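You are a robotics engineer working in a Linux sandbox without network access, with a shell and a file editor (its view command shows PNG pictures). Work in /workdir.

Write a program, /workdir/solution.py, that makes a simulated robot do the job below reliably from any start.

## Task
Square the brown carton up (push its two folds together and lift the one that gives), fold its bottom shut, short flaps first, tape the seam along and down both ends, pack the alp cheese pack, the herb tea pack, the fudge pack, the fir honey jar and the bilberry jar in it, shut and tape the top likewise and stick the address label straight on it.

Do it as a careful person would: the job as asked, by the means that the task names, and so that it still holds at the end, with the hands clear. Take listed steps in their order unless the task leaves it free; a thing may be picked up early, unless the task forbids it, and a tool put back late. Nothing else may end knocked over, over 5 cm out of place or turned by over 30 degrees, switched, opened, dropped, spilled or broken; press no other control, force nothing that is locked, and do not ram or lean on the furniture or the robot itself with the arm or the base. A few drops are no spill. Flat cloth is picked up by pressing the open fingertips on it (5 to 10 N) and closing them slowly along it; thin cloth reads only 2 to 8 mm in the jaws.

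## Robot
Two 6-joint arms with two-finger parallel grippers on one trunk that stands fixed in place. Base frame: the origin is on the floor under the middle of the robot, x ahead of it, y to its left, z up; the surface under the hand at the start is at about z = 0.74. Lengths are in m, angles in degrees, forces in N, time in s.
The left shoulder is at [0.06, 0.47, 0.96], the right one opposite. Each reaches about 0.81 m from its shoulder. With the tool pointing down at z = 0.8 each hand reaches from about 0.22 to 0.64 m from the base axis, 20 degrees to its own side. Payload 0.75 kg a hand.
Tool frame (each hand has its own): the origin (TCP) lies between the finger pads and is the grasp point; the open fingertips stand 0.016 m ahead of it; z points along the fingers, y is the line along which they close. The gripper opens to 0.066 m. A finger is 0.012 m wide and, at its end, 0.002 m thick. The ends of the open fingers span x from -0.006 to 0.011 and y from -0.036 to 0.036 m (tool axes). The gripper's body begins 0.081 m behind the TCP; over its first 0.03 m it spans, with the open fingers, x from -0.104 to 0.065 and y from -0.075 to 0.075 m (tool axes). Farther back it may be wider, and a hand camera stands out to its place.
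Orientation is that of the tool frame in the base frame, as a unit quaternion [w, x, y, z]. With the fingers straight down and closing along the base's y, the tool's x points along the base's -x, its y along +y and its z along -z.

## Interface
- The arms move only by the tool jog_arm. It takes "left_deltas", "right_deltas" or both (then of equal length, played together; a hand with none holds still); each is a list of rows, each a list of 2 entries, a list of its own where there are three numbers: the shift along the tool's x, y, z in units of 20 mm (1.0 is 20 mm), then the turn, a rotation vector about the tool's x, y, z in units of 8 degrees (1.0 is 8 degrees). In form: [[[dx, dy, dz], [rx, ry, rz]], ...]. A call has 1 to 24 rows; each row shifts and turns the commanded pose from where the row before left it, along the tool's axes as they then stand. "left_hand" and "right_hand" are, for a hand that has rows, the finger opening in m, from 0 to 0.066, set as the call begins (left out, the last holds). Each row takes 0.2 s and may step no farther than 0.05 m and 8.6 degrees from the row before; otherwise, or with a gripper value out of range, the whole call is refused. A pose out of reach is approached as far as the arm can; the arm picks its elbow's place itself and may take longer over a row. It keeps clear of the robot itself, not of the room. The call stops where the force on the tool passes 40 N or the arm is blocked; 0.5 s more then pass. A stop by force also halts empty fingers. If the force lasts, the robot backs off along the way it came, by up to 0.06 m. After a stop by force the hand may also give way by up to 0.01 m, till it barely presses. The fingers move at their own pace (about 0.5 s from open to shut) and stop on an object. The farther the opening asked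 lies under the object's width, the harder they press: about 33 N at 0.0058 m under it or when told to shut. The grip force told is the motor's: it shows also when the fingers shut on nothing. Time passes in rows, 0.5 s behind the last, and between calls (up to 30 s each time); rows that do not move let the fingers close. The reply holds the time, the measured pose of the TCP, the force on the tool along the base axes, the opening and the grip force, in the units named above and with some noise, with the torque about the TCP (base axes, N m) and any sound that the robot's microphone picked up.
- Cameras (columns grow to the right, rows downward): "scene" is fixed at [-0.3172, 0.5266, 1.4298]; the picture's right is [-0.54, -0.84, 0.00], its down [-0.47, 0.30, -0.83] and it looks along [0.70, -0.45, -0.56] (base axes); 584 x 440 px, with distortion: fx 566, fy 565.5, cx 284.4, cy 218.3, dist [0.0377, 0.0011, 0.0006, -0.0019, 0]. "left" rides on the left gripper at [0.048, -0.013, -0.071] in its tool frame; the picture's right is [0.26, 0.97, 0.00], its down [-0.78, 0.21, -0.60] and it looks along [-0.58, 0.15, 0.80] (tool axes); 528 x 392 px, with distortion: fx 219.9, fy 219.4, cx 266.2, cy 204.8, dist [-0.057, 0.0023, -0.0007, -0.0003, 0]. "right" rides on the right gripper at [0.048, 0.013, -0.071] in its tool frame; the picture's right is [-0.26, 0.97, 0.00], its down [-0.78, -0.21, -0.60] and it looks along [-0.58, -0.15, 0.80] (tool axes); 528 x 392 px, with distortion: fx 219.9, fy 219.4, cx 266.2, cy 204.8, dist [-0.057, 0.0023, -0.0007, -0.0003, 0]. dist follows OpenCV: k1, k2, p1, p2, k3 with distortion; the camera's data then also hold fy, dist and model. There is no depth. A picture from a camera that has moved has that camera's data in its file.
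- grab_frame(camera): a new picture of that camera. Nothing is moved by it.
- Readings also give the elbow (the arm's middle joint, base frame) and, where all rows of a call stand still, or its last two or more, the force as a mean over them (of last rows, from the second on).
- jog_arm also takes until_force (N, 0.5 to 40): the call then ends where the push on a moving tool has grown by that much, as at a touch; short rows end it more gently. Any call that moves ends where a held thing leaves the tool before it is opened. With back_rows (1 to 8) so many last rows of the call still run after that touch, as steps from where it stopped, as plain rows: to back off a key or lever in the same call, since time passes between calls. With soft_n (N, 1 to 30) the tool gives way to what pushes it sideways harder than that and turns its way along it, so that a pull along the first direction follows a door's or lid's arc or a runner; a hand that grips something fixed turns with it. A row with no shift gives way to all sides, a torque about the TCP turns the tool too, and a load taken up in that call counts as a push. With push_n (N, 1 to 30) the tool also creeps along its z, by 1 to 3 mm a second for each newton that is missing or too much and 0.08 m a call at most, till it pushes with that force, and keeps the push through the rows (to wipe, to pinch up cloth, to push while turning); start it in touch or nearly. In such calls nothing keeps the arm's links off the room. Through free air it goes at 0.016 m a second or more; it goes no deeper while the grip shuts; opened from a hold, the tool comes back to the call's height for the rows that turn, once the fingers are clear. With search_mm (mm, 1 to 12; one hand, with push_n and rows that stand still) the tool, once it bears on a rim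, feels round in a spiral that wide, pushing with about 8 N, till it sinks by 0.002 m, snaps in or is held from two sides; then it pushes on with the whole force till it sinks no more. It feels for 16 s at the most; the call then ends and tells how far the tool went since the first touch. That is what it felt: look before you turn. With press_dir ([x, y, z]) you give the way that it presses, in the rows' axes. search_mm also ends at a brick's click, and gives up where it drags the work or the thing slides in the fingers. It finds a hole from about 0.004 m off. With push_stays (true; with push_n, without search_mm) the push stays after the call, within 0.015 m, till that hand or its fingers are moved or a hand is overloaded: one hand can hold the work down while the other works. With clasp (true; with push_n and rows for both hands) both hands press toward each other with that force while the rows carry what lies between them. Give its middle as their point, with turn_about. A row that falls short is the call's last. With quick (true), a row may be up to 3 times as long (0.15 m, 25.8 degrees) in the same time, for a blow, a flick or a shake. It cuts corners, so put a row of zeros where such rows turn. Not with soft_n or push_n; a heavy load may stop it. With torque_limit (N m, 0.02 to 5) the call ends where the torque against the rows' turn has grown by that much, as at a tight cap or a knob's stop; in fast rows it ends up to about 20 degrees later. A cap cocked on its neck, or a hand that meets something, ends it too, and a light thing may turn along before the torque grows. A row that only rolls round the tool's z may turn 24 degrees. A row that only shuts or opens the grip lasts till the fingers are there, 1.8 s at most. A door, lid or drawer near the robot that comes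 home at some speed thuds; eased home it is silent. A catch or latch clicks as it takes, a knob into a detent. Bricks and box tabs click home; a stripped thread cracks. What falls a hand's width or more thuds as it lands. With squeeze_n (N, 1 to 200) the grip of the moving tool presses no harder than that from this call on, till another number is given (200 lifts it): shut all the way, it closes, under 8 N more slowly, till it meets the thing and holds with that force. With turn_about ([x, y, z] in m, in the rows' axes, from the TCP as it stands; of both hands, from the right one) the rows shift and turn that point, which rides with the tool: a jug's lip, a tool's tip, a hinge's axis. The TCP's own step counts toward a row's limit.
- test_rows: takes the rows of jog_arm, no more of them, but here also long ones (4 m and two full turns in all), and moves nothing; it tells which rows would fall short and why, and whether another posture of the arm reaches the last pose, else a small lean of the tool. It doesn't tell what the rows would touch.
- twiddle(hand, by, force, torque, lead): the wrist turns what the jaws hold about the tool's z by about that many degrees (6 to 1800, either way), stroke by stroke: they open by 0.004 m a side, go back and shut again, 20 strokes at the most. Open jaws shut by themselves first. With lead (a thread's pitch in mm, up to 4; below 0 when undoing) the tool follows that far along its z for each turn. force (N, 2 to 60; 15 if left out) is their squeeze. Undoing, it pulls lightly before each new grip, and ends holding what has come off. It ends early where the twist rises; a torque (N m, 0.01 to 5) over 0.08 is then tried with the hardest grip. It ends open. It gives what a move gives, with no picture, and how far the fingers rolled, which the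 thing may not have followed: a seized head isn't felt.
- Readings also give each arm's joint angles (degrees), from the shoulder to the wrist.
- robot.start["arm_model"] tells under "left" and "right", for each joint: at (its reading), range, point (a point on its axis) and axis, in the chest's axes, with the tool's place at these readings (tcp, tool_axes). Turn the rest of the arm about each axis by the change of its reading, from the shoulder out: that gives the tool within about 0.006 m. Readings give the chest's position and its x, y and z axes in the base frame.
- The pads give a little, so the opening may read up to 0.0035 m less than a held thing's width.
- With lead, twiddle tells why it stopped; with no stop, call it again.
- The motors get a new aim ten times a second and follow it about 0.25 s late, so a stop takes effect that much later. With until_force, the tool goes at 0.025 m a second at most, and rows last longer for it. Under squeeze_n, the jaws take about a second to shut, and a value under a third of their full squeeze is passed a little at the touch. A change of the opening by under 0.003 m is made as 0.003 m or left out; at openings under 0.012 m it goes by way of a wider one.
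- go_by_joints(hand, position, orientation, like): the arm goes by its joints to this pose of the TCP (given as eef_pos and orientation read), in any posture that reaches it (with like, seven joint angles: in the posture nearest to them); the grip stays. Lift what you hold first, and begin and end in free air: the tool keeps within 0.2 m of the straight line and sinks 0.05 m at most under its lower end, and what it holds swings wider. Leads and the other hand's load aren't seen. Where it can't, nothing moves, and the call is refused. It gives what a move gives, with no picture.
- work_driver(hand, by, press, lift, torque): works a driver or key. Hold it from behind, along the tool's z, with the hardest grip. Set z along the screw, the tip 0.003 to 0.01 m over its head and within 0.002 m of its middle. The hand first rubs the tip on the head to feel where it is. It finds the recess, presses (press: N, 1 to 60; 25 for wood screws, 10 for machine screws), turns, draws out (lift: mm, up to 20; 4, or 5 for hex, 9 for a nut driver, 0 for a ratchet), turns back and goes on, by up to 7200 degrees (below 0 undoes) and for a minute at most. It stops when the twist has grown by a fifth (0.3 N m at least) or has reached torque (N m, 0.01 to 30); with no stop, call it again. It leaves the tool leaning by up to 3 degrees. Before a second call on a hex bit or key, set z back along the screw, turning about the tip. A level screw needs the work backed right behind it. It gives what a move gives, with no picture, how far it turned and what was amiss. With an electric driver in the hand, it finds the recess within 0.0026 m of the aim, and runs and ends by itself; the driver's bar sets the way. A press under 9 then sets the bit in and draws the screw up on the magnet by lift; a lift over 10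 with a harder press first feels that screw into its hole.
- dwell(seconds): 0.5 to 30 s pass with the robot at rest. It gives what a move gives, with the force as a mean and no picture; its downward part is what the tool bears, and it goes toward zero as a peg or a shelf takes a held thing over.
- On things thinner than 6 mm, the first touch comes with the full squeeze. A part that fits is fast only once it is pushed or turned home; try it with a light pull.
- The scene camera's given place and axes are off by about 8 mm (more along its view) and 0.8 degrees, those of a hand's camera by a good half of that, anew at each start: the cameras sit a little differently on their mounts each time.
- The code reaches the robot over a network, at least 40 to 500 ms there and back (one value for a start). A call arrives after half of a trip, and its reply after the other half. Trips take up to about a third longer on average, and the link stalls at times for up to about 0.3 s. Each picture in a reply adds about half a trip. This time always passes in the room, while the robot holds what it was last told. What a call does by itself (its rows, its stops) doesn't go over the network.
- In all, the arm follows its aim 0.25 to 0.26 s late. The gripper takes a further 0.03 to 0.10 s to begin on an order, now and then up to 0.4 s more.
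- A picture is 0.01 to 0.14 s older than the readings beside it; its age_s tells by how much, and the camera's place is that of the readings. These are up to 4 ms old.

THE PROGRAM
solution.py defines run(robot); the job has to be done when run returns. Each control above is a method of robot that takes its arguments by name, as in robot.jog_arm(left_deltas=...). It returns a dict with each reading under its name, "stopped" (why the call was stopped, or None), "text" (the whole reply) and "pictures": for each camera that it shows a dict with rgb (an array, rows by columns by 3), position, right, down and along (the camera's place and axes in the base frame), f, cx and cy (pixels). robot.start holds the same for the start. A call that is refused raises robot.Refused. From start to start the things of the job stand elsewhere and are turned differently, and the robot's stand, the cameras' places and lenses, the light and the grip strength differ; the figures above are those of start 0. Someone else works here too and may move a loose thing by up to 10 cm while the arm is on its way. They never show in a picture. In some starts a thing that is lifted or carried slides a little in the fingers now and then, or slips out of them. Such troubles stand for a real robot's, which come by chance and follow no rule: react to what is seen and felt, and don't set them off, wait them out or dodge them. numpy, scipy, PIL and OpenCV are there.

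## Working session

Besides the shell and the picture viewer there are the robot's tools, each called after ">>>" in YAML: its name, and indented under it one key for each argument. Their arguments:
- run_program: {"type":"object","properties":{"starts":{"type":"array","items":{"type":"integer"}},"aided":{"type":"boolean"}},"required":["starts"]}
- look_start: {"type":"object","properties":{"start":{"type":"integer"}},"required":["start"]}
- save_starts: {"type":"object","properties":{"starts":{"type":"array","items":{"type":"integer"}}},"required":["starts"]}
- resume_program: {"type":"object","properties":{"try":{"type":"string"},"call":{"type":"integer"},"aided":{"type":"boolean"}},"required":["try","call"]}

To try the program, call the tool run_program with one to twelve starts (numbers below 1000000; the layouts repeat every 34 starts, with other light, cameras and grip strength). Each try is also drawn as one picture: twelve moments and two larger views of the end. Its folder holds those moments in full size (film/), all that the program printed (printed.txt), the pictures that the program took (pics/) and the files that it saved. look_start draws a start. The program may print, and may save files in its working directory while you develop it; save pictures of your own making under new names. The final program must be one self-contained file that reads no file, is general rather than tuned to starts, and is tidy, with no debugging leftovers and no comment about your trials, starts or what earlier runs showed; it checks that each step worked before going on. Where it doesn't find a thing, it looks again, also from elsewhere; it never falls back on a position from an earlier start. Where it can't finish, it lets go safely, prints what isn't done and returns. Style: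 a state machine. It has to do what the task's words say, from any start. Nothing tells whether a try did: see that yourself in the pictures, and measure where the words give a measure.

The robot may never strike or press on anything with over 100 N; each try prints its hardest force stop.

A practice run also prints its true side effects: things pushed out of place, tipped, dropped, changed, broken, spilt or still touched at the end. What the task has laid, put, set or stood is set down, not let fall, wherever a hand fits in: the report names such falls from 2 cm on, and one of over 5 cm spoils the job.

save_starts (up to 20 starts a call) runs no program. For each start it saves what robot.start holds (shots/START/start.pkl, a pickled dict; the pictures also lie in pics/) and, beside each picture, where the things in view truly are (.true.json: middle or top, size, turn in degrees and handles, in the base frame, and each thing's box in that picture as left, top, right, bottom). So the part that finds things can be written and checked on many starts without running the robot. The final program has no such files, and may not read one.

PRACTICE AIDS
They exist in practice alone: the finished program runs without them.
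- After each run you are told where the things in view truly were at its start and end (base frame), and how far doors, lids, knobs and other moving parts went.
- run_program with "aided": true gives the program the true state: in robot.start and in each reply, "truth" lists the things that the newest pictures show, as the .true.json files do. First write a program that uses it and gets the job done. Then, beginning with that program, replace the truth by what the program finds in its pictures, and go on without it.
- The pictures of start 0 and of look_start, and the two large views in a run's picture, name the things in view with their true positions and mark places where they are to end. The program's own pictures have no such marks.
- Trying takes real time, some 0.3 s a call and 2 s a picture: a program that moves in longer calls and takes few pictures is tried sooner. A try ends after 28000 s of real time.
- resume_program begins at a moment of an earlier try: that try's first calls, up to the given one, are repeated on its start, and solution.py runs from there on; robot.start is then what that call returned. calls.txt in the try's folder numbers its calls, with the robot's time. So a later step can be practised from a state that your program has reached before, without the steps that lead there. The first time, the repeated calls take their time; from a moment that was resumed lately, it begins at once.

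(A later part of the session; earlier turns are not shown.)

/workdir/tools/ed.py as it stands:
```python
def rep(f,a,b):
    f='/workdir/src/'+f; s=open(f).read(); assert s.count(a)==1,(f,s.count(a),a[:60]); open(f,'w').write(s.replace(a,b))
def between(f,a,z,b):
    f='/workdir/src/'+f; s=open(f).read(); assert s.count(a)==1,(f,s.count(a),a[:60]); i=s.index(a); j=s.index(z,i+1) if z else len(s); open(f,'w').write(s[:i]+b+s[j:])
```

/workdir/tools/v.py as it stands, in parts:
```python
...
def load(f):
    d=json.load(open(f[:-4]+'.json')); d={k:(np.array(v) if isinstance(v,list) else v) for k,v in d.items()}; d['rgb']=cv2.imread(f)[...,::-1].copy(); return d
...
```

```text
truly, at the end (base frame, m): brown carton middle [0.399, 0.05, 0.797], turned -26.0 degrees; address label middle [0.348, -0.066, 0.855], turned 64.0 degrees; label feeder middle [0.369, -0.5, 0.777], turned -90.0 degrees; red tape gun middle [0.406, -0.342, 0.769], turned 5.0 degrees; brown carton back wall middle [0.328, -0.109, 0.797], turned to 91.9 degrees (shut 90.0, open 0.0); brown carton back top flap middle [0.347, -0.07, 0.853], turned to 90.2 degrees (shut 90.0, open 0.0); brown carton right top flap middle [0.434, -0.064, 0.849], turned to 90.0 degrees (shut 90.0, open 0.0); brown carton right wall middle [0.473, -0.082, 0.797], turned to 88.1 degrees (shut 90.0, open 0.0); brown carton front top flap middle [0.38, 0.011, 0.853], turned to 90.2 degrees (shut 90.0, open 0.0); brown carton left top flap middle [0.293, 0.006, 0.849], turned to 90.0 degrees (shut 90.0, open 0.0); brown carton back bottom flap middle [0.347, -0.07, 0.742], turned to 90.0 degrees (shut 90.0, open 0.0); brown carton left wall middle [0.254, 0.024, 0.797], turned to 88.1 degrees (shut 90.0, open 0.0)
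truly, parts that move: brown carton left wall turns from 90 (shut) to 0 (open) degrees: 2 at the start, 2 to 135 on the way, 88.1 at the end; brown carton back wall turns from 90 (shut) to 0 (open) degrees: 178 at the start, 45 to 178 on the way, 91.9 at the end; brown carton front bottom flap turns from 90 (shut) to 0 (open) degrees: 0 at the start, 0 to 90.4 on the way, 90 at the end; brown carton left bottom flap turns from 90 (shut) to 0 (open) degrees: 0 at the start, 0 to 148.4 on the way, 89.7 at the end; brown carton back bottom flap turns from 90 (shut) to 0 (open) degrees: 0 at the start, -2.5 to 90.4 on the way, 90 at the end; brown carton front top flap turns from 90 (shut) to 0 (open) degrees: 0 at the start, -78.5 to 90.3 on the way, 90.2 at the end; brown carton left top flap turns from 90 (shut) to 0 (open) degrees: 0 at the start, -84.8 to 127 on the way, 90 at the end; brown carton back top flap turns from 90 (shut) to 0 (open) degrees: 0 at the start, -84.9 to 90.3 on the way, 90.2 at the end

start 201: the program ran to its end; ended at 1435 s after 789 calls; force stops 0; side effects: none; picture: runs/110_start201/film.png
truly, at the start (base frame, m): alp cheese pack middle [0.582, 0.325, 0.761], turned -116.0 degrees; brown carton inside top [0.398, -0.016, 0.828], turned -98.0 degrees; herb tea pack middle [0.454, 0.194, 0.762], turned 124.0 degrees; fudge pack middle [0.653, 0.135, 0.756], turned -7.0 degrees; fir honey jar middle [0.434, 0.41, 0.764], turned -169.0 degrees; bilberry jar middle [0.4, 0.32, 0.764], turned -57.0 degrees; address label middle [0.563, -0.563, 0.815], turned -80.0 degrees; brown carton back bottom flap middle [0.326, -0.178, 0.752], turned to 0.0 degrees (shut 90.0, open 0.0); brown carton front bottom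 flap middle [0.349, -0.01, 0.742], turned to 0.0 degrees (shut 90.0, open 0.0); brown carton left bottom flap middle [0.358, 0.025, 0.749], turned to 0.0 degrees (shut 90.0, open 0.0); brown carton back wall middle [0.424, -0.192, 0.752], turned to 178.0 degrees (shut 90.0, open 0.0); brown carton right bottom flap middle [0.325, -0.213, 0.745], turned to -0.0 degrees (shut 90.0, open 0.0); brown carton left wall middle [0.452, 0.012, 0.749], turned to 2.0 degrees (shut 90.0, open 0.0); brown carton right wall middle [0.419, -0.227, 0.745], turned to 2.0 degrees (shut 90.0, open 0.0); brown carton back top flap middle [0.522, -0.205, 0.752], turned to 0.0 degrees (shut 90.0, open 0.0); brown carton front top flap middle [0.545, -0.037, 0.742], turned to 0.0 degrees (shut 90.0, open 0.0)
truly, at the end (base frame, m): brown carton middle [0.396, 0.05, 0.797], turned -27.0 degrees; address label middle [0.34, -0.066, 0.855], turned 63.0 degrees; red tape gun middle [0.505, -0.393, 0.769], turned -7.0 degrees; brown carton back wall middle [0.321, -0.107, 0.797], turned to 91.8 degrees (shut 90.0, open 0.0); brown carton back top flap middle [0.341, -0.068, 0.853], turned to 90.2 degrees (shut 90.0, open 0.0); brown carton right top flap middle [0.428, -0.065, 0.849], turned to 89.9 degrees (shut 90.0, open 0.0); label feeder middle [0.589, -0.559, 0.777], turned -80.0 degrees; brown carton right wall middle [0.467, -0.084, 0.797], turned to 88.2 degrees (shut 90.0, open 0.0); brown carton front top flap middle [0.376, 0.012, 0.853], turned to 90.2 degrees (shut 90.0, open 0.0); brown carton left top flap middle [0.289, 0.009, 0.849], turned to 89.9 degrees (shut 90.0, open 0.0); brown carton left wall middle [0.25, 0.027, 0.797], turned to 88.2 degrees (shut 90.0, open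 0.0); brown carton back bottom flap middle [0.341, -0.068, 0.742], turned to 90.0 degrees (shut 90.0, open 0.0)
truly, parts that move: brown carton back bottom flap turns from 90 (shut) to 0 (open) degrees: 0 at the start, -2.6 to 90.3 on the way, 90 at the end; brown carton front bottom flap turns from 90 (shut) to 0 (open) degrees: 0 at the start, -1.5 to 90.3 on the way, 90 at the end; brown carton left bottom flap turns from 90 (shut) to 0 (open) degrees: 0 at the start, 0 to 139.6 on the way, 89.7 at the end; brown carton back wall turns from 90 (shut) to 0 (open) degrees: 178 at the start, 45 to 178 on the way, 91.8 at the end; brown carton right bottom flap turns from 90 (shut) to 0 (open) degrees: -0 at the start, -0 to 147.9 on the way, 89.7 at the end; brown carton left wall turns from 90 (shut) to 0 (open) degrees: 2 at the start, 2 to 135 on the way, 88.2 at the end; brown carton right wall turns from 90 (shut) to 0 (open) degrees: 2 at the start, 2 to 135 on the way, 88.2 at the end; brown carton back top flap turns from 90 (shut) to 0 (open) degrees: 0 at the start, -83.5 to 90.3 on the way, 90.2 at the end

start 202: the program ran to its end; ended at 1235 s after 778 calls; force stops 0; side effects: none; picture: runs/110_start202/film.png
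truly, at the start (base frame, m): brown carton middle [0.468, 0.135, 0.742], turned -90.0 degrees; alp cheese pack middle [0.335, 0.383, 0.761], turned 75.0 degrees; brown carton inside top [0.418, 0.135, 0.828], turned -90.0 degrees; herb tea pack middle [0.421, 0.339, 0.762], turned -91.0 degrees; fudge pack middle [0.627, 0.37, 0.756], turned -62.0 degrees; fir honey jar middle [0.37, 0.483, 0.764], turned 115.0 degrees; bilberry jar middle [0.523, 0.304, 0.764], turned 91.0 degrees; address label middle [0.443, -0.4, 0.815], turned -90.0 degrees; brown carton back bottom flap middle [0.369, -0.035, 0.752], turned to 0.0 degrees (shut 90.0, open 0.0); brown carton right bottom flap middle [0.373, -0.07, 0.745], turned to -0.0 degrees (shut 90.0, open 0.0); brown carton back wall middle [0.468, -0.035, 0.752], turned to 178.0 degrees (shut 90.0, open 0.0); brown carton front bottom flap middle [0.369, 0.135, 0.742], turned to 0.0 degrees (shut 90.0, open 0.0); brown carton right wall middle [0.468, -0.07, 0.745], turned to 2.0 degrees (shut 90.0, open 0.0); brown carton left bottom flap middle [0.373, 0.17, 0.749], turned to 0.0 degrees (shut 90.0, open 0.0); brown carton left wall middle [0.468, 0.17, 0.749], turned to 2.0 degrees (shut 90.0, open 0.0); brown carton back top flap middle [0.567, -0.035, 0.752], turned to 0.0 degrees (shut 90.0, open 0.0)
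truly, at the end (base frame, m): brown carton middle [0.404, 0.054, 0.797], turned -26.0 degrees; address label middle [0.351, -0.061, 0.855], turned 62.0 degrees; label feeder middle [0.469, -0.4, 0.777], turned -90.0 degrees; red tape gun middle [0.499, -0.24, 0.769], turned 13.0 degrees; brown carton back wall middle [0.333, -0.104, 0.797], turned to 92.1 degrees (shut 90.0, open 0.0); brown carton back top flap middle [0.352, -0.066, 0.853], turned to 90.2 degrees (shut 90.0, open 0.0); brown carton right top flap middle [0.438, -0.061, 0.849], turned to 89.9 degrees (shut 90.0, open 0.0); brown carton front top flap middle [0.385, 0.016, 0.853], turned to 90.2 degrees (shut 90.0, open 0.0); brown carton right wall middle [0.478, -0.078, 0.797], turned to 87.9 degrees (shut 90.0, open 0.0); brown carton left top flap middle [0.298, 0.011, 0.849], turned to 89.9 degrees (shut 90.0, open 0.0); brown carton left wall middle [0.259, 0.028, 0.797], turned to 87.9 degrees (shut 90.0, open 0.0); brown carton back bottom flap middle [0.352, -0.066, 0.742], turned to 90.0 degrees (shut 90.0, open 0.0)
truly, parts that move: brown carton back bottom flap turns from 90 (shut) to 0 (open) degrees: 0 at the start, -2.5 to 90.3 on the way, 90 at the end; brown carton right bottom flap turns from 90 (shut) to 0 (open) degrees: -0 at the start, -0 to 147.7 on the way, 89.7 at the end; brown carton back wall turns from 90 (shut) to 0 (open) degrees: 178 at the start, 45 to 178 on the way, 92.1 at the end; brown carton front bottom flap turns from 90 (shut) to 0 (open) degrees: 0 at the start, 0 to 90.3 on the way, 90 at the end; brown carton right wall turns from 90 (shut) to 0 (open) degrees: 2 at the start, 2 to 90.7 on the way, 87.9 at the end; brown carton left bottom flap turns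 from 90 (shut) to 0 (open) degrees: 0 at the start, 0 to 148.1 on the way, 89.7 at the end; brown carton left wall turns from 90 (shut) to 0 (open) degrees: 2 at the start, 2 to 135 on the way, 87.9 at the end; brown carton back top flap turns from 90 (shut) to 0 (open) degrees: 0 at the start, -87.3 to 90.3 on the way, 90.2 at the end

start 203: the program ran to its end; ended at 1574 s after 791 calls; force stops 0; side effects: none; picture: runs/110_start203/film.png
truly, at the start (base frame, m): brown carton middle [0.397, 0.096, 0.742], turned -115.0 degrees; alp cheese pack middle [0.239, 0.306, 0.761], turned 168.0 degrees; brown carton inside top [0.352, 0.117, 0.828], turned -115.0 degrees; herb tea pack middle [0.356, 0.356, 0.762], turned -75.0 degrees; fudge pack middle [0.318, 0.494, 0.756], turned 28.0 degrees; fir honey jar middle [0.508, 0.38, 0.764], turned 174.0 degrees; bilberry jar middle [0.458, 0.291, 0.764], turned 101.0 degrees; address label middle [0.316, -0.457, 0.815], turned -94.0 degrees; brown carton back bottom flap middle [0.235, -0.016, 0.752], turned to 0.0 degrees (shut 90.0, open 0.0); brown carton back wall middle [0.325, -0.058, 0.752], turned to 178.0 degrees (shut 90.0, open 0.0); brown carton front bottom flap middle [0.307, 0.138, 0.742], turned to 0.0 degrees (shut 90.0, open 0.0); brown carton left bottom flap middle [0.325, 0.168, 0.749], turned to 0.0 degrees (shut 90.0, open 0.0); brown carton left wall middle [0.411, 0.128, 0.749], turned to 2.0 degrees (shut 90.0, open 0.0); brown carton back top flap middle [0.414, -0.1, 0.752], turned to 0.0 degrees (shut 90.0, open 0.0); brown carton front top flap middle [0.486, 0.054, 0.742], turned to 0.0 degrees (shut 90.0, open 0.0); brown carton left top flap middle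 [0.497, 0.087, 0.749], turned to 0.0 degrees (shut 90.0, open 0.0)
truly, at the end (base frame, m): brown carton middle [0.4, 0.056, 0.797], turned -27.0 degrees; address label middle [0.342, -0.059, 0.855], turned 64.0 degrees; label feeder middle [0.342, -0.458, 0.777], turned -94.0 degrees; red tape gun middle [0.455, -0.289, 0.769], turned 5.0 degrees; brown carton back wall middle [0.323, -0.1, 0.797], turned to 90.5 degrees (shut 90.0, open 0.0); brown carton back top flap middle [0.343, -0.062, 0.853], turned to 90.1 degrees (shut 90.0, open 0.0); brown carton right top flap middle [0.432, -0.058, 0.849], turned to 89.8 degrees (shut 90.0, open 0.0); brown carton front top flap middle [0.38, 0.017, 0.853], turned to 90.1 degrees (shut 90.0, open 0.0); brown carton left top flap middle [0.291, 0.013, 0.849], turned to 89.8 degrees (shut 90.0, open 0.0); brown carton right wall middle [0.47, -0.077, 0.797], turned to 89.5 degrees (shut 90.0, open 0.0); brown carton left wall middle [0.252, 0.032, 0.797], turned to 89.5 degrees (shut 90.0, open 0.0); brown carton back bottom flap middle [0.343, -0.062, 0.742], turned to 90.0 degrees (shut 90.0, open 0.0)
truly, parts that move: brown carton back bottom flap turns from 90 (shut) to 0 (open) degrees: 0 at the start, -2.5 to 90.4 on the way, 90 at the end; brown carton back wall turns from 90 (shut) to 0 (open) degrees: 178 at the start, 45 to 178 on the way, 90.5 at the end; brown carton front bottom flap turns from 90 (shut) to 0 (open) degrees: 0 at the start, 0 to 90.4 on the way, 90 at the end; brown carton left bottom flap turns from 90 (shut) to 0 (open) degrees: 0 at the start, 0 to 148.3 on the way, 89.7 at the end; brown carton left wall turns from 90 (shut) to 0 (open) degrees: 2 at the start, 2 to 135 on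 the way, 89.5 at the end; brown carton back top flap turns from 90 (shut) to 0 (open) degrees: 0 at the start, -86.5 to 90.3 on the way, 90.1 at the end; brown carton front top flap turns from 90 (shut) to 0 (open) degrees: 0 at the start, -80.4 to 90.3 on the way, 90.1 at the end; brown carton left top flap turns from 90 (shut) to 0 (open) degrees: 0 at the start, -86.7 to 127.1 on the way, 89.8 at the end

start 204: the program ran to its end; ended at 1312 s after 834 calls; force stops 0; side effects: none; picture: runs/110_start204/film.png
truly, at the start (base frame, m): brown carton middle [0.387, -0.003, 0.742], turned -63.0 degrees; alp cheese pack middle [0.303, 0.24, 0.761], turned -24.0 degrees; brown carton inside top [0.342, -0.026, 0.828], turned -63.0 degrees; herb tea pack middle [0.356, 0.435, 0.762], turned -78.0 degrees; fudge pack middle [0.427, 0.233, 0.756], turned 44.0 degrees; fir honey jar middle [0.523, 0.209, 0.764], turned 104.0 degrees; bilberry jar middle [0.3, 0.335, 0.764], turned -164.0 degrees; address label middle [0.483, -0.588, 0.815], turned -68.0 degrees; brown carton left bottom flap middle [0.286, -0.016, 0.749], turned to 0.0 degrees (shut 90.0, open 0.0); brown carton front bottom flap middle [0.299, -0.049, 0.742], turned to 0.0 degrees (shut 90.0, open 0.0); brown carton left wall middle [0.37, 0.028, 0.749], turned to 2.0 degrees (shut 90.0, open 0.0); brown carton back bottom flap middle [0.376, -0.2, 0.752], turned to 0.0 degrees (shut 90.0, open 0.0); brown carton left top flap middle [0.455, 0.071, 0.749], turned to 0.0 degrees (shut 90.0, open 0.0); brown carton back wall middle [0.464, -0.154, 0.752], turned to 178.0 degrees (shut 90.0, open 0.0); brown carton front top flap middle [0.474, 0.042, 0.742], turned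 to 0.0 degrees (shut 90.0, open 0.0); brown carton back top flap middle [0.552, -0.109, 0.752], turned to 0.0 degrees (shut 90.0, open 0.0)
truly, at the end (base frame, m): brown carton middle [0.4, 0.057, 0.797], turned -28.0 degrees; address label middle [0.342, -0.055, 0.855], turned 62.0 degrees; red tape gun middle [0.508, -0.366, 0.769], turned -1.0 degrees; label feeder middle [0.508, -0.579, 0.777], turned -67.0 degrees; brown carton back wall middle [0.324, -0.1, 0.797], turned to 91.8 degrees (shut 90.0, open 0.0); brown carton back top flap middle [0.344, -0.061, 0.853], turned to 90.2 degrees (shut 90.0, open 0.0); brown carton right top flap middle [0.431, -0.059, 0.849], turned to 90.0 degrees (shut 90.0, open 0.0); brown carton front top flap middle [0.38, 0.018, 0.853], turned to 90.2 degrees (shut 90.0, open 0.0); brown carton right wall middle [0.47, -0.078, 0.797], turned to 88.2 degrees (shut 90.0, open 0.0); brown carton left top flap middle [0.293, 0.016, 0.849], turned to 90.0 degrees (shut 90.0, open 0.0); brown carton left wall middle [0.254, 0.035, 0.797], turned to 88.2 degrees (shut 90.0, open 0.0)
truly, parts that move: brown carton left bottom flap turns from 90 (shut) to 0 (open) degrees: 0 at the start, 0 to 139.8 on the way, 89.7 at the end; brown carton front bottom flap turns from 90 (shut) to 0 (open) degrees: 0 at the start, -1.5 to 90.3 on the way, 90 at the end; brown carton left wall turns from 90 (shut) to 0 (open) degrees: 2 at the start, 2 to 135 on the way, 88.2 at the end; brown carton back bottom flap turns from 90 (shut) to 0 (open) degrees: 0 at the start, -2.6 to 90.3 on the way, 90 at the end; brown carton left top flap turns from 90 (shut) to 0 (open) degrees: 0 at the start, -86.4 to 127.1 on the way, 90 at the end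; brown carton back wall turns from 90 (shut) to 0 (open) degrees: 178 at the start, 45 to 178 on the way, 91.8 at the end; brown carton front top flap turns from 90 (shut) to 0 (open) degrees: 0 at the start, -83.8 to 90.3 on the way, 90.2 at the end; brown carton back top flap turns from 90 (shut) to 0 (open) degrees: 0 at the start, -86.5 to 90.3 on the way, 90.2 at the end

start 211: the program ran to its end; ended at 1226 s after 774 calls; force stops 0; side effects: none; picture: runs/110_start211/film.png
truly, at the start (base frame, m): brown carton middle [0.444, 0.122, 0.742], turned -85.0 degrees; alp cheese pack middle [0.327, 0.489, 0.761], turned 155.0 degrees; brown carton inside top [0.394, 0.117, 0.828], turned -85.0 degrees; herb tea pack middle [0.355, 0.345, 0.762], turned 125.0 degrees; fudge pack middle [0.512, 0.517, 0.756], turned -175.0 degrees; fir honey jar middle [0.497, 0.349, 0.764], turned 45.0 degrees; bilberry jar middle [0.249, 0.34, 0.764], turned 5.0 degrees; address label middle [0.255, -0.421, 0.815], turned -99.0 degrees; brown carton back bottom flap middle [0.361, -0.057, 0.752], turned to 0.0 degrees (shut 90.0, open 0.0); brown carton front bottom flap middle [0.345, 0.112, 0.742], turned to 0.0 degrees (shut 90.0, open 0.0); brown carton left bottom flap middle [0.346, 0.147, 0.749], turned to 0.0 degrees (shut 90.0, open 0.0); brown carton back wall middle [0.46, -0.048, 0.752], turned to 178.0 degrees (shut 90.0, open 0.0); brown carton left wall middle [0.44, 0.156, 0.749], turned to 2.0 degrees (shut 90.0, open 0.0); brown carton back top flap middle [0.558, -0.038, 0.752], turned to 0.0 degrees (shut 90.0, open 0.0); brown carton front top flap middle [0.542, 0.131, 0.742], turned to 0.0 degrees (shut 90.0, open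 0.0); red tape gun middle [0.431, -0.259, 0.769], turned 1.0 degrees
truly, at the end (base frame, m): brown carton middle [0.393, 0.045, 0.797], turned -26.0 degrees; address label middle [0.339, -0.069, 0.855], turned 63.0 degrees; label feeder middle [0.281, -0.425, 0.777], turned -99.0 degrees; red tape gun middle [0.443, -0.257, 0.769], turned 1.0 degrees; brown carton back wall middle [0.321, -0.112, 0.797], turned to 91.5 degrees (shut 90.0, open 0.0); brown carton back top flap middle [0.34, -0.074, 0.853], turned to 90.2 degrees (shut 90.0, open 0.0); brown carton right top flap middle [0.427, -0.069, 0.849], turned to 89.9 degrees (shut 90.0, open 0.0); brown carton right wall middle [0.466, -0.088, 0.797], turned to 88.5 degrees (shut 90.0, open 0.0); brown carton front top flap middle [0.374, 0.006, 0.853], turned to 90.2 degrees (shut 90.0, open 0.0); brown carton left top flap middle [0.287, 0.002, 0.849], turned to 89.9 degrees (shut 90.0, open 0.0)
truly, parts that move: brown carton back bottom flap turns from 90 (shut) to 0 (open) degrees: 0 at the start, -2.6 to 90.3 on the way, 90 at the end; brown carton front bottom flap turns from 90 (shut) to 0 (open) degrees: 0 at the start, 0 to 90.3 on the way, 90 at the end; brown carton left bottom flap turns from 90 (shut) to 0 (open) degrees: 0 at the start, 0 to 148.4 on the way, 89.7 at the end; brown carton back wall turns from 90 (shut) to 0 (open) degrees: 178 at the start, 45 to 178 on the way, 91.5 at the end; brown carton left wall turns from 90 (shut) to 0 (open) degrees: 2 at the start, 2 to 135 on the way, 88.5 at the end; brown carton back top flap turns from 90 (shut) to 0 (open) degrees: 0 at the start, -83.3 to 90.3 on the way, 90.2 at the end; brown carton front top flap turns from 90 (shut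) to 0 (open) degrees: 0 at the start, -81 to 90.3 on the way, 90.2 at the end; brown carton left top flap turns from 90 (shut) to 0 (open) degrees: 0 at the start, -85.5 to 127 on the way, 89.9 at the end
```

```bash
cd /workdir; grep -E "While|Giving|Not done|EXC" runs/110_*/printed.txt | cut -c1-220; ls src; wc -l src/*.py; cat tools/final.py
```

```text
runs/110_start194/printed.txt:While trying to take up the tape gun: the arm stopped: stopped in row 6 (right hand): the held thing left the tool; the commanded pose is now the measured one.
runs/110_start196/printed.txt:While trying to take up the tape gun: the arm stopped: stopped in row 7 (right hand): the held thing left the tool; the commanded pose is now the measured one.
runs/110_start197/printed.txt:While trying to bring the goods within easy reach: the alp cheese pack has been moved.
runs/110_start203/printed.txt:While trying to take up the goods: the fudge pack has been moved.
runs/110_start204/printed.txt:While trying to square the carton up: a finger slipped off its fold.
runs/110_start211/printed.txt:While trying to put the tape gun back: the arm stopped: stopped in row 15 (right hand): the held thing left the tool; the commanded pose is now the measured one.
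runs/110_start211/printed.txt:While trying to take up the goods: the arm stopped: stopped in row 5 (left hand): the held thing left the tool; the commanded pose is now the measured one.
dev.py
p0_base.py
p1_arm.py
p2_eye.py
p3_things.py
p4_cell.py
p5_setup.py
p6_shut.py
p7_pack.py
p8_label.py
p9_job.py
xlib.py
   112 src/dev.py
   123 src/p0_base.py
   382 src/p1_arm.py
   344 src/p2_eye.py
   288 src/p3_things.py
   303 src/p4_cell.py
   524 src/p5_setup.py
   376 src/p6_shut.py
   367 src/p7_pack.py
   150 src/p8_label.py
   106 src/p9_job.py
   241 src/xlib.py
  3316 total
"""builds the final program: the sources without the development lines"""
import glob,re,sys
s=''.join(open(f).read() for f in sorted(glob.glob('/workdir/src/p[0-9]_*.py')))
s=''.join(l for l in s.splitlines(True) if not l.lstrip().startswith('say('))
s=re.sub(r'\n{4,}','\n\n\n',s)
assert 'say(' not in s and 'true_' not in s.replace('true_up','')
open(sys.argv[1] if len(sys.argv)>1 else '/workdir/solution.py','w').write(s); compile(s,'s','exec'); print(len(s.splitlines()),'lines')
```

```bash
cd /workdir; cat src/p9_job.py; grep -n "sounds\|heard" src/p*.py
```

```text
# ---------------------------------------------------------------- the state machine

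# Each state is a method, which may name the state to go on with. Otherwise the next one in this table follows.
STATES = {
    "survey": "find the things on the table",
    "gather": "bring the goods within easy reach",
    "make_room": "make room for squaring",
    "square": "square the carton up",
    "true_up": "make its walls stay square",
    "stand_up": "stand it on end",
    "fold_short_flaps": "fold the short flaps",
    "fold_long_flaps": "fold the long flaps",
    "place_for_taping": "place the carton for taping",
    "fetch_gun": "take up the tape gun",
    "tape": "tape the seam",
    "return_gun": "put the tape gun back",
    "check_tape": "check the tape",
    "turn_over": "turn the carton over",
    "align": "place it for packing",
    "splay": "open its top",
    "pick": "take up the goods",
    "put": "pack the goods",
    "peel_label": "peel the label off",
    "stick_label": "stick the label on",
    "press_label": "press the label down",
    "tidy_gun": "leave the tape gun where it belongs",
    "rest": "take the hands clear",
}
# After trouble a state is tried again, but after these the carton has to be sought first.
RECOVERIES = {"square": "make_room", "stand_up": "find_fallen", "turn_over": "find_turned",
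              "fold_short_flaps": "bring_back", "fold_long_flaps": "bring_back"}
TRIES = 4
SLIPS = 20                  # so many things may slip out of the hands before that counts against the tries


class Job(Label):
    def __init__(self, robot):
        super().__init__(robot)
        self.state = self.task = "survey"
        self.failures, self.slips = Counter(), 0

    def step(self):
        """Runs one state. After trouble the hands withdraw, and the robot looks afresh and tries again."""
        order = [*STATES, "done"]
        stage = self.state, self.upright, self.packed
        self.task, self.attempt = self.state if self.state in STATES else self.task, self.failures[stage]
        try:
            self.state = getattr(self, self.state)() or order[order.index(self.state) + 1]
        except (Trouble, self.robot.Refused) as trouble:
            print(f"While trying to {STATES[self.task]}: {trouble}.")
            say('TROUBLE', [(f.name, f.lineno) for f in traceback.extract_tb(trouble.__traceback__)][1:4])
            slipped = self.withdraw()
            self.slips += slipped
            self.failures[stage] += not slipped or self.slips > SLIPS
            if self.failures[stage] >= TRIES:
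                self.state = "give_up"
            else:
                self.state = getattr(trouble, "then", None) or RECOVERIES.get(self.state, self.state)

    def withdraw(self):
        """Lets go of all that the hands aren't meant to hold and backs them off. Tells whether a load has left them."""
        body, loads = self.body, sum(len(arm.load) for arm in self.arms)
        with suppress(Trouble, self.robot.Refused):
            body.move({arm: arm.where for arm in self.arms}, rows=2, rest=3, push=dict.fromkeys(self.arms, 0 * Z))
        if self.taken and not self.holds_thing():
            self.lose_thing()
        if self.held is not None and not self.holds_gun():
            self.lose_gun()
        for arm in self.arms:
            if not len(arm.load) and arm.gap <= 0.02 and body.opening(arm) > 0.0005:
                with suppress(Trouble, self.robot.Refused):
                    body.grip(arm, min(body.opening(arm) + 0.015, OPEN))
        goals = {arm: self.way_out(arm) for arm in self.arms}
        for arms in self.arms, [self.left], [self.right]:
            with suppress(Trouble, self.robot.Refused):
                body.move({arm: goals[arm] for arm in arms}, step=0.012)
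        return sum(len(arm.load) for arm in self.arms) < loads

    def way_out(self, arm):
        """A pose a little back and up for a hand that is close to something."""
        close = arm.clearance(arm.aim, self.blocks())[0] < 0.05
        poses = [shifted(arm.target, up * Z) @ pose(-back * Z) for back, up in ((0.04, 0.04), (0, 0.05), (0.04, 0))]
        return next((hand for hand in poses if close and arm.joints(hand)[1] > -2), arm.target)

    def rest(self):
        self.travel({arm: RESTING for arm in self.arms}, {arm: OPEN for arm in self.arms if not len(arm.load)})

    def give_up(self):
        """Puts down what the hands hold, takes them clear and tells what is left."""
        for needed, action in ((self.taken, self.put_aside), (self.held is not None, self.return_gun),
                               (self.pinch, self.return_label), (True, self.rest)):
            if needed:
                with suppress(Trouble, self.robot.Refused):
                    action()
        end = "top" if self.upright else "bottom"
        print(f"Giving up at the carton's {end}, with {self.packed} of {len(self.goods)} goods packed. "
              f"Not done: {STATES[self.task]}, and all that follows it.")
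        return "done"


def run(robot):
    job = Job(robot)
    while job.state != "done":
        job.step()
src/p1_arm.py:228:        self.sounds = []
src/p1_arm.py:238:        if reply.get("heard"):
src/p1_arm.py:239:            self.sounds.append(str(reply["heard"]))
src/p6_shut.py:291:        say(np.round(stages[-1], 3), self.body.reply.get('heard') or '', self.snap('scene') and true_gun(self))
src/p6_shut.py:325:        """Rolls the tape up the far end and round its edge. It is pressed on harder till it is heard to come off the roll."""
src/p6_shut.py:329:            self.body.sounds.clear()
src/p6_shut.py:332:            if any("rip" in sound for sound in self.body.sounds):
```

```bash
cd /workdir; ls runs/095_start112 | head; grep -c -i "heard" runs/095_start112/*.txt; grep -i -m5 "heard" runs/095_start112/calls.txt | cut -c1-400; sed -n 220,262p src/p1_arm.py; sed -n 280,345p src/p6_shut.py
```

```text
calls.txt
film.png
printed.txt
solution.py
runs/095_start112/calls.txt:0
runs/095_start112/printed.txt:0


class Body:
    """Moves the two arms and keeps their readings."""

    def __init__(self, robot):
        self.robot = robot
        self.left, self.right = self.arms = Arm("left"), Arm("right")
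        self.sounds = []
        self.note(robot.start)
        for arm in self.arms:
            self.adopt(arm)

    def other(self, arm):
        return self.right if arm is self.left else self.left

    def note(self, reply):
        self.reply = reply
        if reply.get("heard"):
            self.sounds.append(str(reply["heard"]))
        for arm in self.arms:
            w, x, y, z = reply[arm.name + "_orientation"]
            frame = pose(reply[arm.name + "_eef_pos"], Rotation.from_quat([x, y, z, w]).as_matrix())
            arm.read = arm.joints(frame)[0]

    @staticmethod
    def adopt(arm):
        """Takes the measured pose as the commanded one, as the robot does after a stop."""
        arm.sent, arm.aim = arm.read.copy(), arm.read + arm.offsets
        arm.drift, arm.push = np.zeros(6), np.zeros(3)

    def opening(self, arm):
        return self.reply[arm.name + "_finger_gap"]

    def force(self, arm):
        return vec(*self.reply[arm.name + "_contact_force"])

    def play(self, tracks, rest=1, push=None, gaps=None, **options):
        """Follows rows of joint angles, leading the soft joints by their friction and by the push wanted."""
        count = len(next(iter(tracks.values())))
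        states = {}
        for arm, track in tracks.items():
            force = vec(*(push or {}).get(arm, arm.push))

    def roll(self, stages, force, step=0.006, rest=1):
        """Leads the roller through stages (along, up, tilt), pushing along and up with the two forces given.

        Tells how far along and up it has got.
        """
        right, axes = self.right, self.carton.frame[:3, :3]
        self.body.move({right: [self.roller(*stage) for stage in stages]}, step=step, turn=3, rest=rest,
                       push={right: axes @ (force[0], 0, force[1])})
        along, aside, up = within(self.carton.frame, carry(right.where, right.push_point))
        self.swerve = np.clip(self.swerve - 0.5 * (aside + wrist_flex(stages[-1][2])), -0.015, 0.015)
        say(np.round(stages[-1], 3), self.body.reply.get('heard') or '', self.snap('scene') and true_gun(self))
        return along, up - TOP

    def round_edge(self, stages, force, passed):
        """Moves the pressed roller on by small steps till it rolls round an edge. Tells whether that was felt."""
        return any(passed(*self.roll([stage], force, rest=0)) for stage in stages)

    def tape(self):
        """Holds the long flaps down and draws the tape up the far end, along the seam and down the near end."""
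        if self.held is None:
            return "fetch_gun"
        self.swerve = 0.0
        self.travel({self.right: self.right.drawn_in(self.roller(-WALL - 0.04, -0.02, 0))})
        self.sight_gun()
        if self.taping_costs([self.carton.frame])[0] > 1.2:
            raise Trouble("the carton has got out of the tape gun's reach", then="return_gun")
        self.press_down([at_tip(vec(0.08, 0, TOP), axes_from(-Z - lean * X, Y) @ spin(Z, roll))
                         for lean in (0.55, 0.4) for roll in ROLLS], OPEN, 8, self.sweep([(-0.045, ROLLER_RADIUS, 8)]))
        try:
            self.lay_tape()
        except Trouble:
            self.tear_off()
            raise
        self.cut_tape()
        self.lift_left()

    def tear_off(self):
        """Takes the tape gun up and away while the left hand still holds the carton, which cuts the tape."""
        right = self.right
        outward = unit((carry(right.where, right.push_point) - self.carton.frame[:3, 3]) * (1, 1, 0))
        self.body.move({right: [right.drawn_in(shifted(right.where, 0.015 * outward + up * Z)) for up in (0.015, 0.07, 0.13)]},
                       step=0.012, push={right: 0 * Z})

    def roll_up(self):
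        """Rolls the tape up the far end and round its edge. It is pressed on harder till it is heard to come off the roll."""
        for force in 6, 8, 10:
            self.roll([(-WALL - 0.012, -LEG - 0.004, -3)], (0, 0), 0.012)
            self.body.trim(self.right, tolerance=0.003)
            self.body.sounds.clear()
            self.roll([(-WALL, -LEG + 0.012, -3)], (force, 0), 0.003, 2)
            pressed, _ = self.roll([(-WALL, -0.008, 0)], (force, 0))
            if any("rip" in sound for sound in self.body.sounds):
                break
            self.roll([(-WALL - 0.012, -0.012, 0)], (0, 0))
        else:
            raise Trouble("the tape does not take on the carton's end")
        if not self.round_edge([(-WALL + 1.5 * max(up - 0.008, 0), up, 0) for up in np.arange(-0.002, 0.03, 0.0025)], (force, 0),
                               lambda along, _: along > pressed + 0.01):
            raise Trouble("the roller does not get round the carton's edge")

    def lay_tape(self):
        top = ROLLER_RADIUS
        self.roll_up()
        self.carton.upper[:] = 90
        self.swerve -= TOP_SWERVE
```

```bash
cd /workdir; ls runs | tail -14; ls runs/110_start194; grep -n "def table_top" -A22 src/p*.py
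```

```text
108_start180
109_start182
110_start194
110_start195
110_start196
110_start197
110_start198
110_start199
110_start200
110_start201
110_start202
110_start203
110_start204
110_start211
calls.txt
extra.pkl
film
film.png
log.pkl
pics
printed.txt
shots.pkl
snap_0.pkl
snap_113.pkl
snap_117.pkl
snap_138.pkl
snap_171.pkl
snap_190.pkl
snap_194.pkl
snap_208.pkl
snap_229.pkl
snap_297.pkl
snap_306.pkl
snap_316.pkl
snap_340.pkl
snap_366.pkl
snap_394.pkl
snap_40.pkl
snap_405.pkl
snap_424.pkl
snap_436.pkl
snap_455.pkl
snap_466.pkl
snap_486.pkl
snap_498.pkl
snap_517.pkl
snap_528.pkl
snap_546.pkl
snap_569.pkl
snap_610.pkl
snap_614.pkl
snap_626.pkl
snap_691.pkl
snap_700.pkl
snap_710.pkl
snap_725.pkl
snap_748.pkl
snap_76.pkl
snap_797.pkl
snap_799.pkl
solution.py
src/p3_things.py:273:def table_top(views):
src/p3_things.py-274-    """How far ahead the table begins, and the cells of the grid that lie on it."""
src/p3_things.py-275-    table, ahead, across = plan_view(views, "table", TABLE) > 0.5, GRID[:, 0, 0], GRID[0, :, 1]
src/p3_things.py-276-    edge = np.percentile(ahead[np.argmax(table[:, table.any(0) & (np.abs(across) < 0.55)], 0)], 25)
src/p3_things.py-277-    spanned = across[table[np.abs(ahead - edge - 0.15) < 0.15].mean(0) > 0.3]
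src/p3_things.py-278-    return edge, np.outer(ahead > edge, (across >= spanned.min()) & (across <= spanned.max()))
src/p3_things.py-279-
src/p3_things.py-280-
src/p3_things.py-281-def leaflet_block(views, beyond):
src/p3_things.py-282-    """The room that the leaflet takes up at the back of the table, found from the largest patch of white there."""
src/p3_things.py-283-    white = np.uint8((plan_view(views, "white", TABLE + 0.005) > 0.5) & (GRID[..., 0] > beyond) & (np.abs(GRID[..., 1]) < 0.45))
src/p3_things.py-284-    patches = cv2.connectedComponents(white)[1]
src/p3_things.py-285-    largest = np.bincount(patches[white > 0], minlength=1).argmax()
src/p3_things.py-286-    cells = GRID[cv2.morphologyEx(white * (patches == largest), cv2.MORPH_OPEN, np.ones((1, 17))) > 0]
src/p3_things.py-287-    foot = cells[:, 0].min() if len(cells) else GRID[-1, 0, 0]
src/p3_things.py-288-    return Block.spanning((0, -0.36, -0.1), (0.2, 0.36, 0.31), pose((foot - 0.01, 0, TABLE), spin(Y, 22)))
```

```bash
cd /workdir; python3 - <<'E'
import pickle
L=pickle.load(open('runs/110_start194/log.pkl','rb'))
print(type(L),len(L))
n=0
for e in L:
    s=repr(e)
    if 'rip' in s and 'heard' in s:
        print(s[:1500]); n+=1
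        if n>1: break
E
sed -n 1,60p src/dev.py | cut -c1-170; ls runs | grep -E "^0[0-9][0-9]_start0$" | head -3
```

```text
<class 'list'> 477
{'n': 243, 't': 431.5, 'truth': [{'name': 'brown carton', 'centre': [0.298, -0.122, 0.882], 'size': [0.24, 0.111, 0.004], 'yaw': -27.0, 'tilt': 90, 'foot_top_z': [0.826, 0.937]}, {'name': 'alp cheese pack', 'centre': [0.286, 0.268, 0.761], 'size': [0.085, 0.052, 0.042], 'yaw': 174.0, 'tilt': 0, 'foot_top_z': [0.74, 0.782]}, {'name': 'brown carton inside', 'top': [0.337, -0.045, 0.931], 'size': [0.228, 0.158], 'yaw': -27.0}, {'name': 'herb tea pack', 'centre': [0.49, 0.284, 0.762], 'size': [0.09, 0.05, 0.045], 'yaw': -89.0, 'tilt': 0, 'foot_top_z': [0.74, 0.785]}, {'name': 'fudge pack', 'centre': [0.408, 0.405, 0.756], 'size': [0.08, 0.048, 0.032], 'yaw': -82.0, 'tilt': 0, 'foot_top_z': [0.74, 0.772]}, {'name': 'fir honey jar', 'centre': [0.309, 0.402, 0.764], 'size': [0.052, 0.052, 0.049], 'yaw': -22.0, 'tilt': 0, 'foot_top_z': [0.74, 0.789]}, {'name': 'bilberry jar', 'centre': [0.502, 0.414, 0.764], 'size': [0.052, 0.052, 0.049], 'yaw': -35.0, 'tilt': 0, 'foot_top_z': [0.74, 0.789]}, {'name': 'address label', 'centre': [0.485, -0.485, 0.815], 'size': [0.076, 0.114, 0.0], 'yaw': -88.0, 'tilt': 0, 'foot_top_z': [0.814, 0.816]}, {'name': 'brown carton left bottom flap', 'centre': [0.268, -0.009, 0.933], 'handles': [[0.311, -0.001, 0.933]], 'moves': 'turns', 'axis': [0.46, 0.89, 0.0], 'pivot': [0.229, 0.011, 0.933], 'now': 90.0, 'shut_open': [90.0, 0.0]}, {'name': 'brown carton left wall', 'centre': [0.229, 0.011, 0.881], 'moves': 'turns', 'axis': [0.0, 0.0, 1.0], 'pivot': [0.27
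{'n': 245, 't': 434.1, 'truth': [{'name': 'brown carton', 'centre': [0.297, -0.122, 0.882], 'size': [0.24, 0.111, 0.004], 'yaw': -27.0, 'tilt': 90, 'foot_top_z': [0.826, 0.938]}, {'name': 'alp cheese pack', 'centre': [0.286, 0.268, 0.761], 'size': [0.085, 0.052, 0.042], 'yaw': 174.0, 'tilt': 0, 'foot_top_z': [0.74, 0.782]}, {'name': 'brown carton inside', 'top': [0.337, -0.045, 0.931], 'size': [0.228, 0.158], 'yaw': -27.0}, {'name': 'herb tea pack', 'centre': [0.49, 0.284, 0.762], 'size': [0.09, 0.05, 0.045], 'yaw': -89.0, 'tilt': 0, 'foot_top_z': [0.74, 0.785]}, {'name': 'fudge pack', 'centre': [0.408, 0.405, 0.756], 'size': [0.08, 0.048, 0.032], 'yaw': -82.0, 'tilt': 0, 'foot_top_z': [0.74, 0.772]}, {'name': 'fir honey jar', 'centre': [0.309, 0.402, 0.764], 'size': [0.052, 0.052, 0.049], 'yaw': -22.0, 'tilt': 0, 'foot_top_z': [0.74, 0.789]}, {'name': 'bilberry jar', 'centre': [0.502, 0.414, 0.764], 'size': [0.052, 0.052, 0.049], 'yaw': -35.0, 'tilt': 0, 'foot_top_z': [0.74, 0.789]}, {'name': 'address label', 'centre': [0.485, -0.485, 0.815], 'size': [0.076, 0.114, 0.0], 'yaw': -88.0, 'tilt': 0, 'foot_top_z': [0.814, 0.816]}, {'name': 'brown carton left bottom flap', 'centre': [0.267, -0.009, 0.933], 'handles': [[0.31, -0.001, 0.933]], 'moves': 'turns', 'axis': [0.46, 0.89, 0.0], 'pivot': [0.229, 0.011, 0.933], 'now': 90.0, 'shut_open': [90.0, 0.0]}, {'name': 'brown carton left wall', 'centre': [0.229, 0.011, 0.881], 'moves': 'turns', 'axis': [0.0, 0.0, 1.0], 'pivot': [0.27,

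# ================================================================ development wrapper
import pickle, time, traceback, io, os
np.set_printoptions(precision=3, suppress=True, linewidth=200)
class Tap:
    def __init__(s, robot):
        s.robot, s.start, s.Refused, s.n, s.truth, s.shots, s.last, s.fresh = robot, robot.start, robot.Refused, 0, {}, [], robot.start, []
        s.keep(robot.start)
    def keep(s, r):
        if 'truth' in r: s.fresh = r['truth']
        for t in r.get('truth') or []: s.truth[t['name']] = dict(t, n=s.n)
        if 'left_eef_pos' in r: s.last = r
    def __getattr__(s, name):
        f = getattr(s.robot, name)
        def call(**k):
            r = f(**k); s.n += 1; s.keep(r)
            if 'left_eef_pos' in r: LOG.append(dict(n=s.n, t=r['time'], truth=r.get('truth'), stopped=r['stopped'], heard=r.get('heard'), text=' '.join(f'{x}: {r[x]}' for
            if name == 'jog_arm' and LOG[-1]['text']: print('      REACH', s.n, LOG[-1]['text'][:300])
            if name == 'grab_frame':
                b = BODY[0]
                s.shots.append(dict(n=s.n, cam=k['camera'], truth=r.get('truth'), read=[a.read.copy() for a in b.arms], gap=[b.opening(a) for a in b.arms], load=[a.load f
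            return r
        return call
class Dump(pickle.Pickler):
    def persistent_id(s, o):
        if isinstance(o, Tap): return 'tap'
        if isinstance(o, type) and globals().get(o.__name__) is o and o.__module__ == Tap.__module__: return o.__name__
class Load(pickle.Unpickler):
    def persistent_load(s, name): return TAP[0] if name == 'tap' else globals()[name]
TAP, BODY, LOG, VERBOSE = [], [], [], False
_init = Body.__init__
def _body(s, robot): BODY[:] = [s]; _init(s, robot)
Body.__init__ = _body
def run(robot):
    TAP[:] = [Tap(robot)]; t0 = time.time()
    try: main(TAP[0])
    except Exception as e: print('EXC', repr(e)[:300], [(f.name, f.lineno) for f in traceback.extract_tb(e.__traceback__)][2:])
    pickle.dump(TAP[0].shots, open('shots.pkl', 'wb')); pickle.dump(LOG, open('log.pkl', 'wb')); print(f'calls {TAP[0].n} real {time.time()-t0:.0f}s cpu {time.process_tim

def say(*a): print(f'[{TAP[0].n} {BODY[0].reply["time"]:.0f}s]',' '.join(' '.join(map(str,a)).split()).replace('[ ','[').replace('. ',' ').replace('.]',']'))
def wall(): return ([t['now'] for t in TAP[0].fresh if t['name'] in('brown carton left wall','brown carton right wall')]+[None])[0]
def true_box():
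    T={t['name'][13:]:t for t in TAP[0].fresh or [] if t['name'].startswith('brown carton')}
    V={'back bottom flap':(-.056,0,.08675),'front bottom flap':(-.056,0,-.08675),'back top flap':(.056,0,.08675),'front top flap':(.056,0,-.08675),
       'left bottom flap':(-.052,.12175,0),'right bottom flap':(-.052,-.12175,0),'left top flap':(.052,.12175,0),'right top flap':(.052,-.12175,0)}
    a=[(V[k],T[k]['pivot']) for k in V if k in T]
    if len(a)<3: return 'unseen'
    m=np.array([x[0] for x in a]); w=np.array([x[1] for x in a]); R=Rotation.align_vectors(w-w.mean(0),m-m.mean(0))[0].as_matrix(); c=w.mean(0)-R@m.mean(0)
    ax=[t['axis'] for k,t in T.items() if k[:4] in('back','fron') and 'flap' in k]
    return f"{c} az {wrap(azimuth(vec(*ax[0]))-90,180)+90 if ax else 0:.0f} up {R[2,0]:.2f} "+' '.join(f"{k[0]}{k.split()[1][0].upper()}{t['now']:.0f}" for k,t in sorted(
_found=Carton.found
def found(s,views,*a):
    c,r=_found(s,views,*a); say('  box',c.frame[:3,3],f'az {wrap(azimuth(c.frame[:3,0])-90,180)+90:.0f} sh {c.shear:.0f}',c.upper.round(),f'sup {r.support:.2f}','| true',
    FITS.append(dict(n=TAP[0].n,k=len(views),frame=c.frame,shear=c.shear,upper=c.upper.copy(),lower=c.lower,before=(s.frame,s.shear,s.upper.copy()),args=a)); return c,r
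Carton.found=found; FITS=[]
_find=Thing.find
def find(s,views,*a,**k):
    ok=_find(s,views,*a,**k); t=TAP[0].truth.get(s.name if 'gun' not in s.name else 'red tape gun')
    if len(views)<10 or not ok: say('  thing',s.name,ok and s.place,t and (t['centre'],t.get('yaw')))
    return ok
044_start0
070_start0
071_start0
```

```bash
cd /workdir; python3 - <<'E'
exec(open('/workdir/tools/ed.py').read())
rep('p9_job.py','except (Trouble, self.robot.Refused) as trouble:','except (Trouble, self.robot.Refused, ValueError) as trouble:         # the last: pictures that give nothing to fit')
E
python3 tools/final.py; python3 tools/unused.py; cp solution.py sol_ctx27a.py; cp -r src src_ctx27a; awk 'length>130' solution.py | wc -l; grep -n -i -E "truth|start [0-9]|trial|earlier run|debug|pickle|open\(" solution.py
```

```text
2934 lines
long [215, 390, 551, 598, 713, 735, 883, 931, 1052, 1061, 1076, 1085, 1131, 1160, 1204, 1213, 1254, 1276, 1322, 1323, 1334, 1340, 1390, 1401, 1404, 1443, 1471, 1482, 1503, 1507, 1521, 1571, 1586, 1589, 1613, 1664, 1700, 1719, 1756, 1764, 1812, 1820, 1835, 1837, 1869, 1873, 1882, 1897, 1899, 1901, 1914, 1930, 1955, 1987, 1993, 1998, 2036, 2050, 2056, 2059, 2062, 2074, 2088, 2090, 2164, 2267, 2271, 2283, 2301, 2305, 2332, 2391, 2393, 2401, 2418, 2426, 2439, 2442, 2476, 2478, 2480, 2490, 2548, 2602, 2615, 2789, 2816, 2880]
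20
776:        trials = values + np.vstack([np.zeros(len(values)), np.diag(spread * 0.01)])
777:        shapes = np.array([model(trial) for trial in trials])
781:            frames = np.array([place(view, trial) for trial in trials] if place else [view.frame()]) @ nudge(slip)
```

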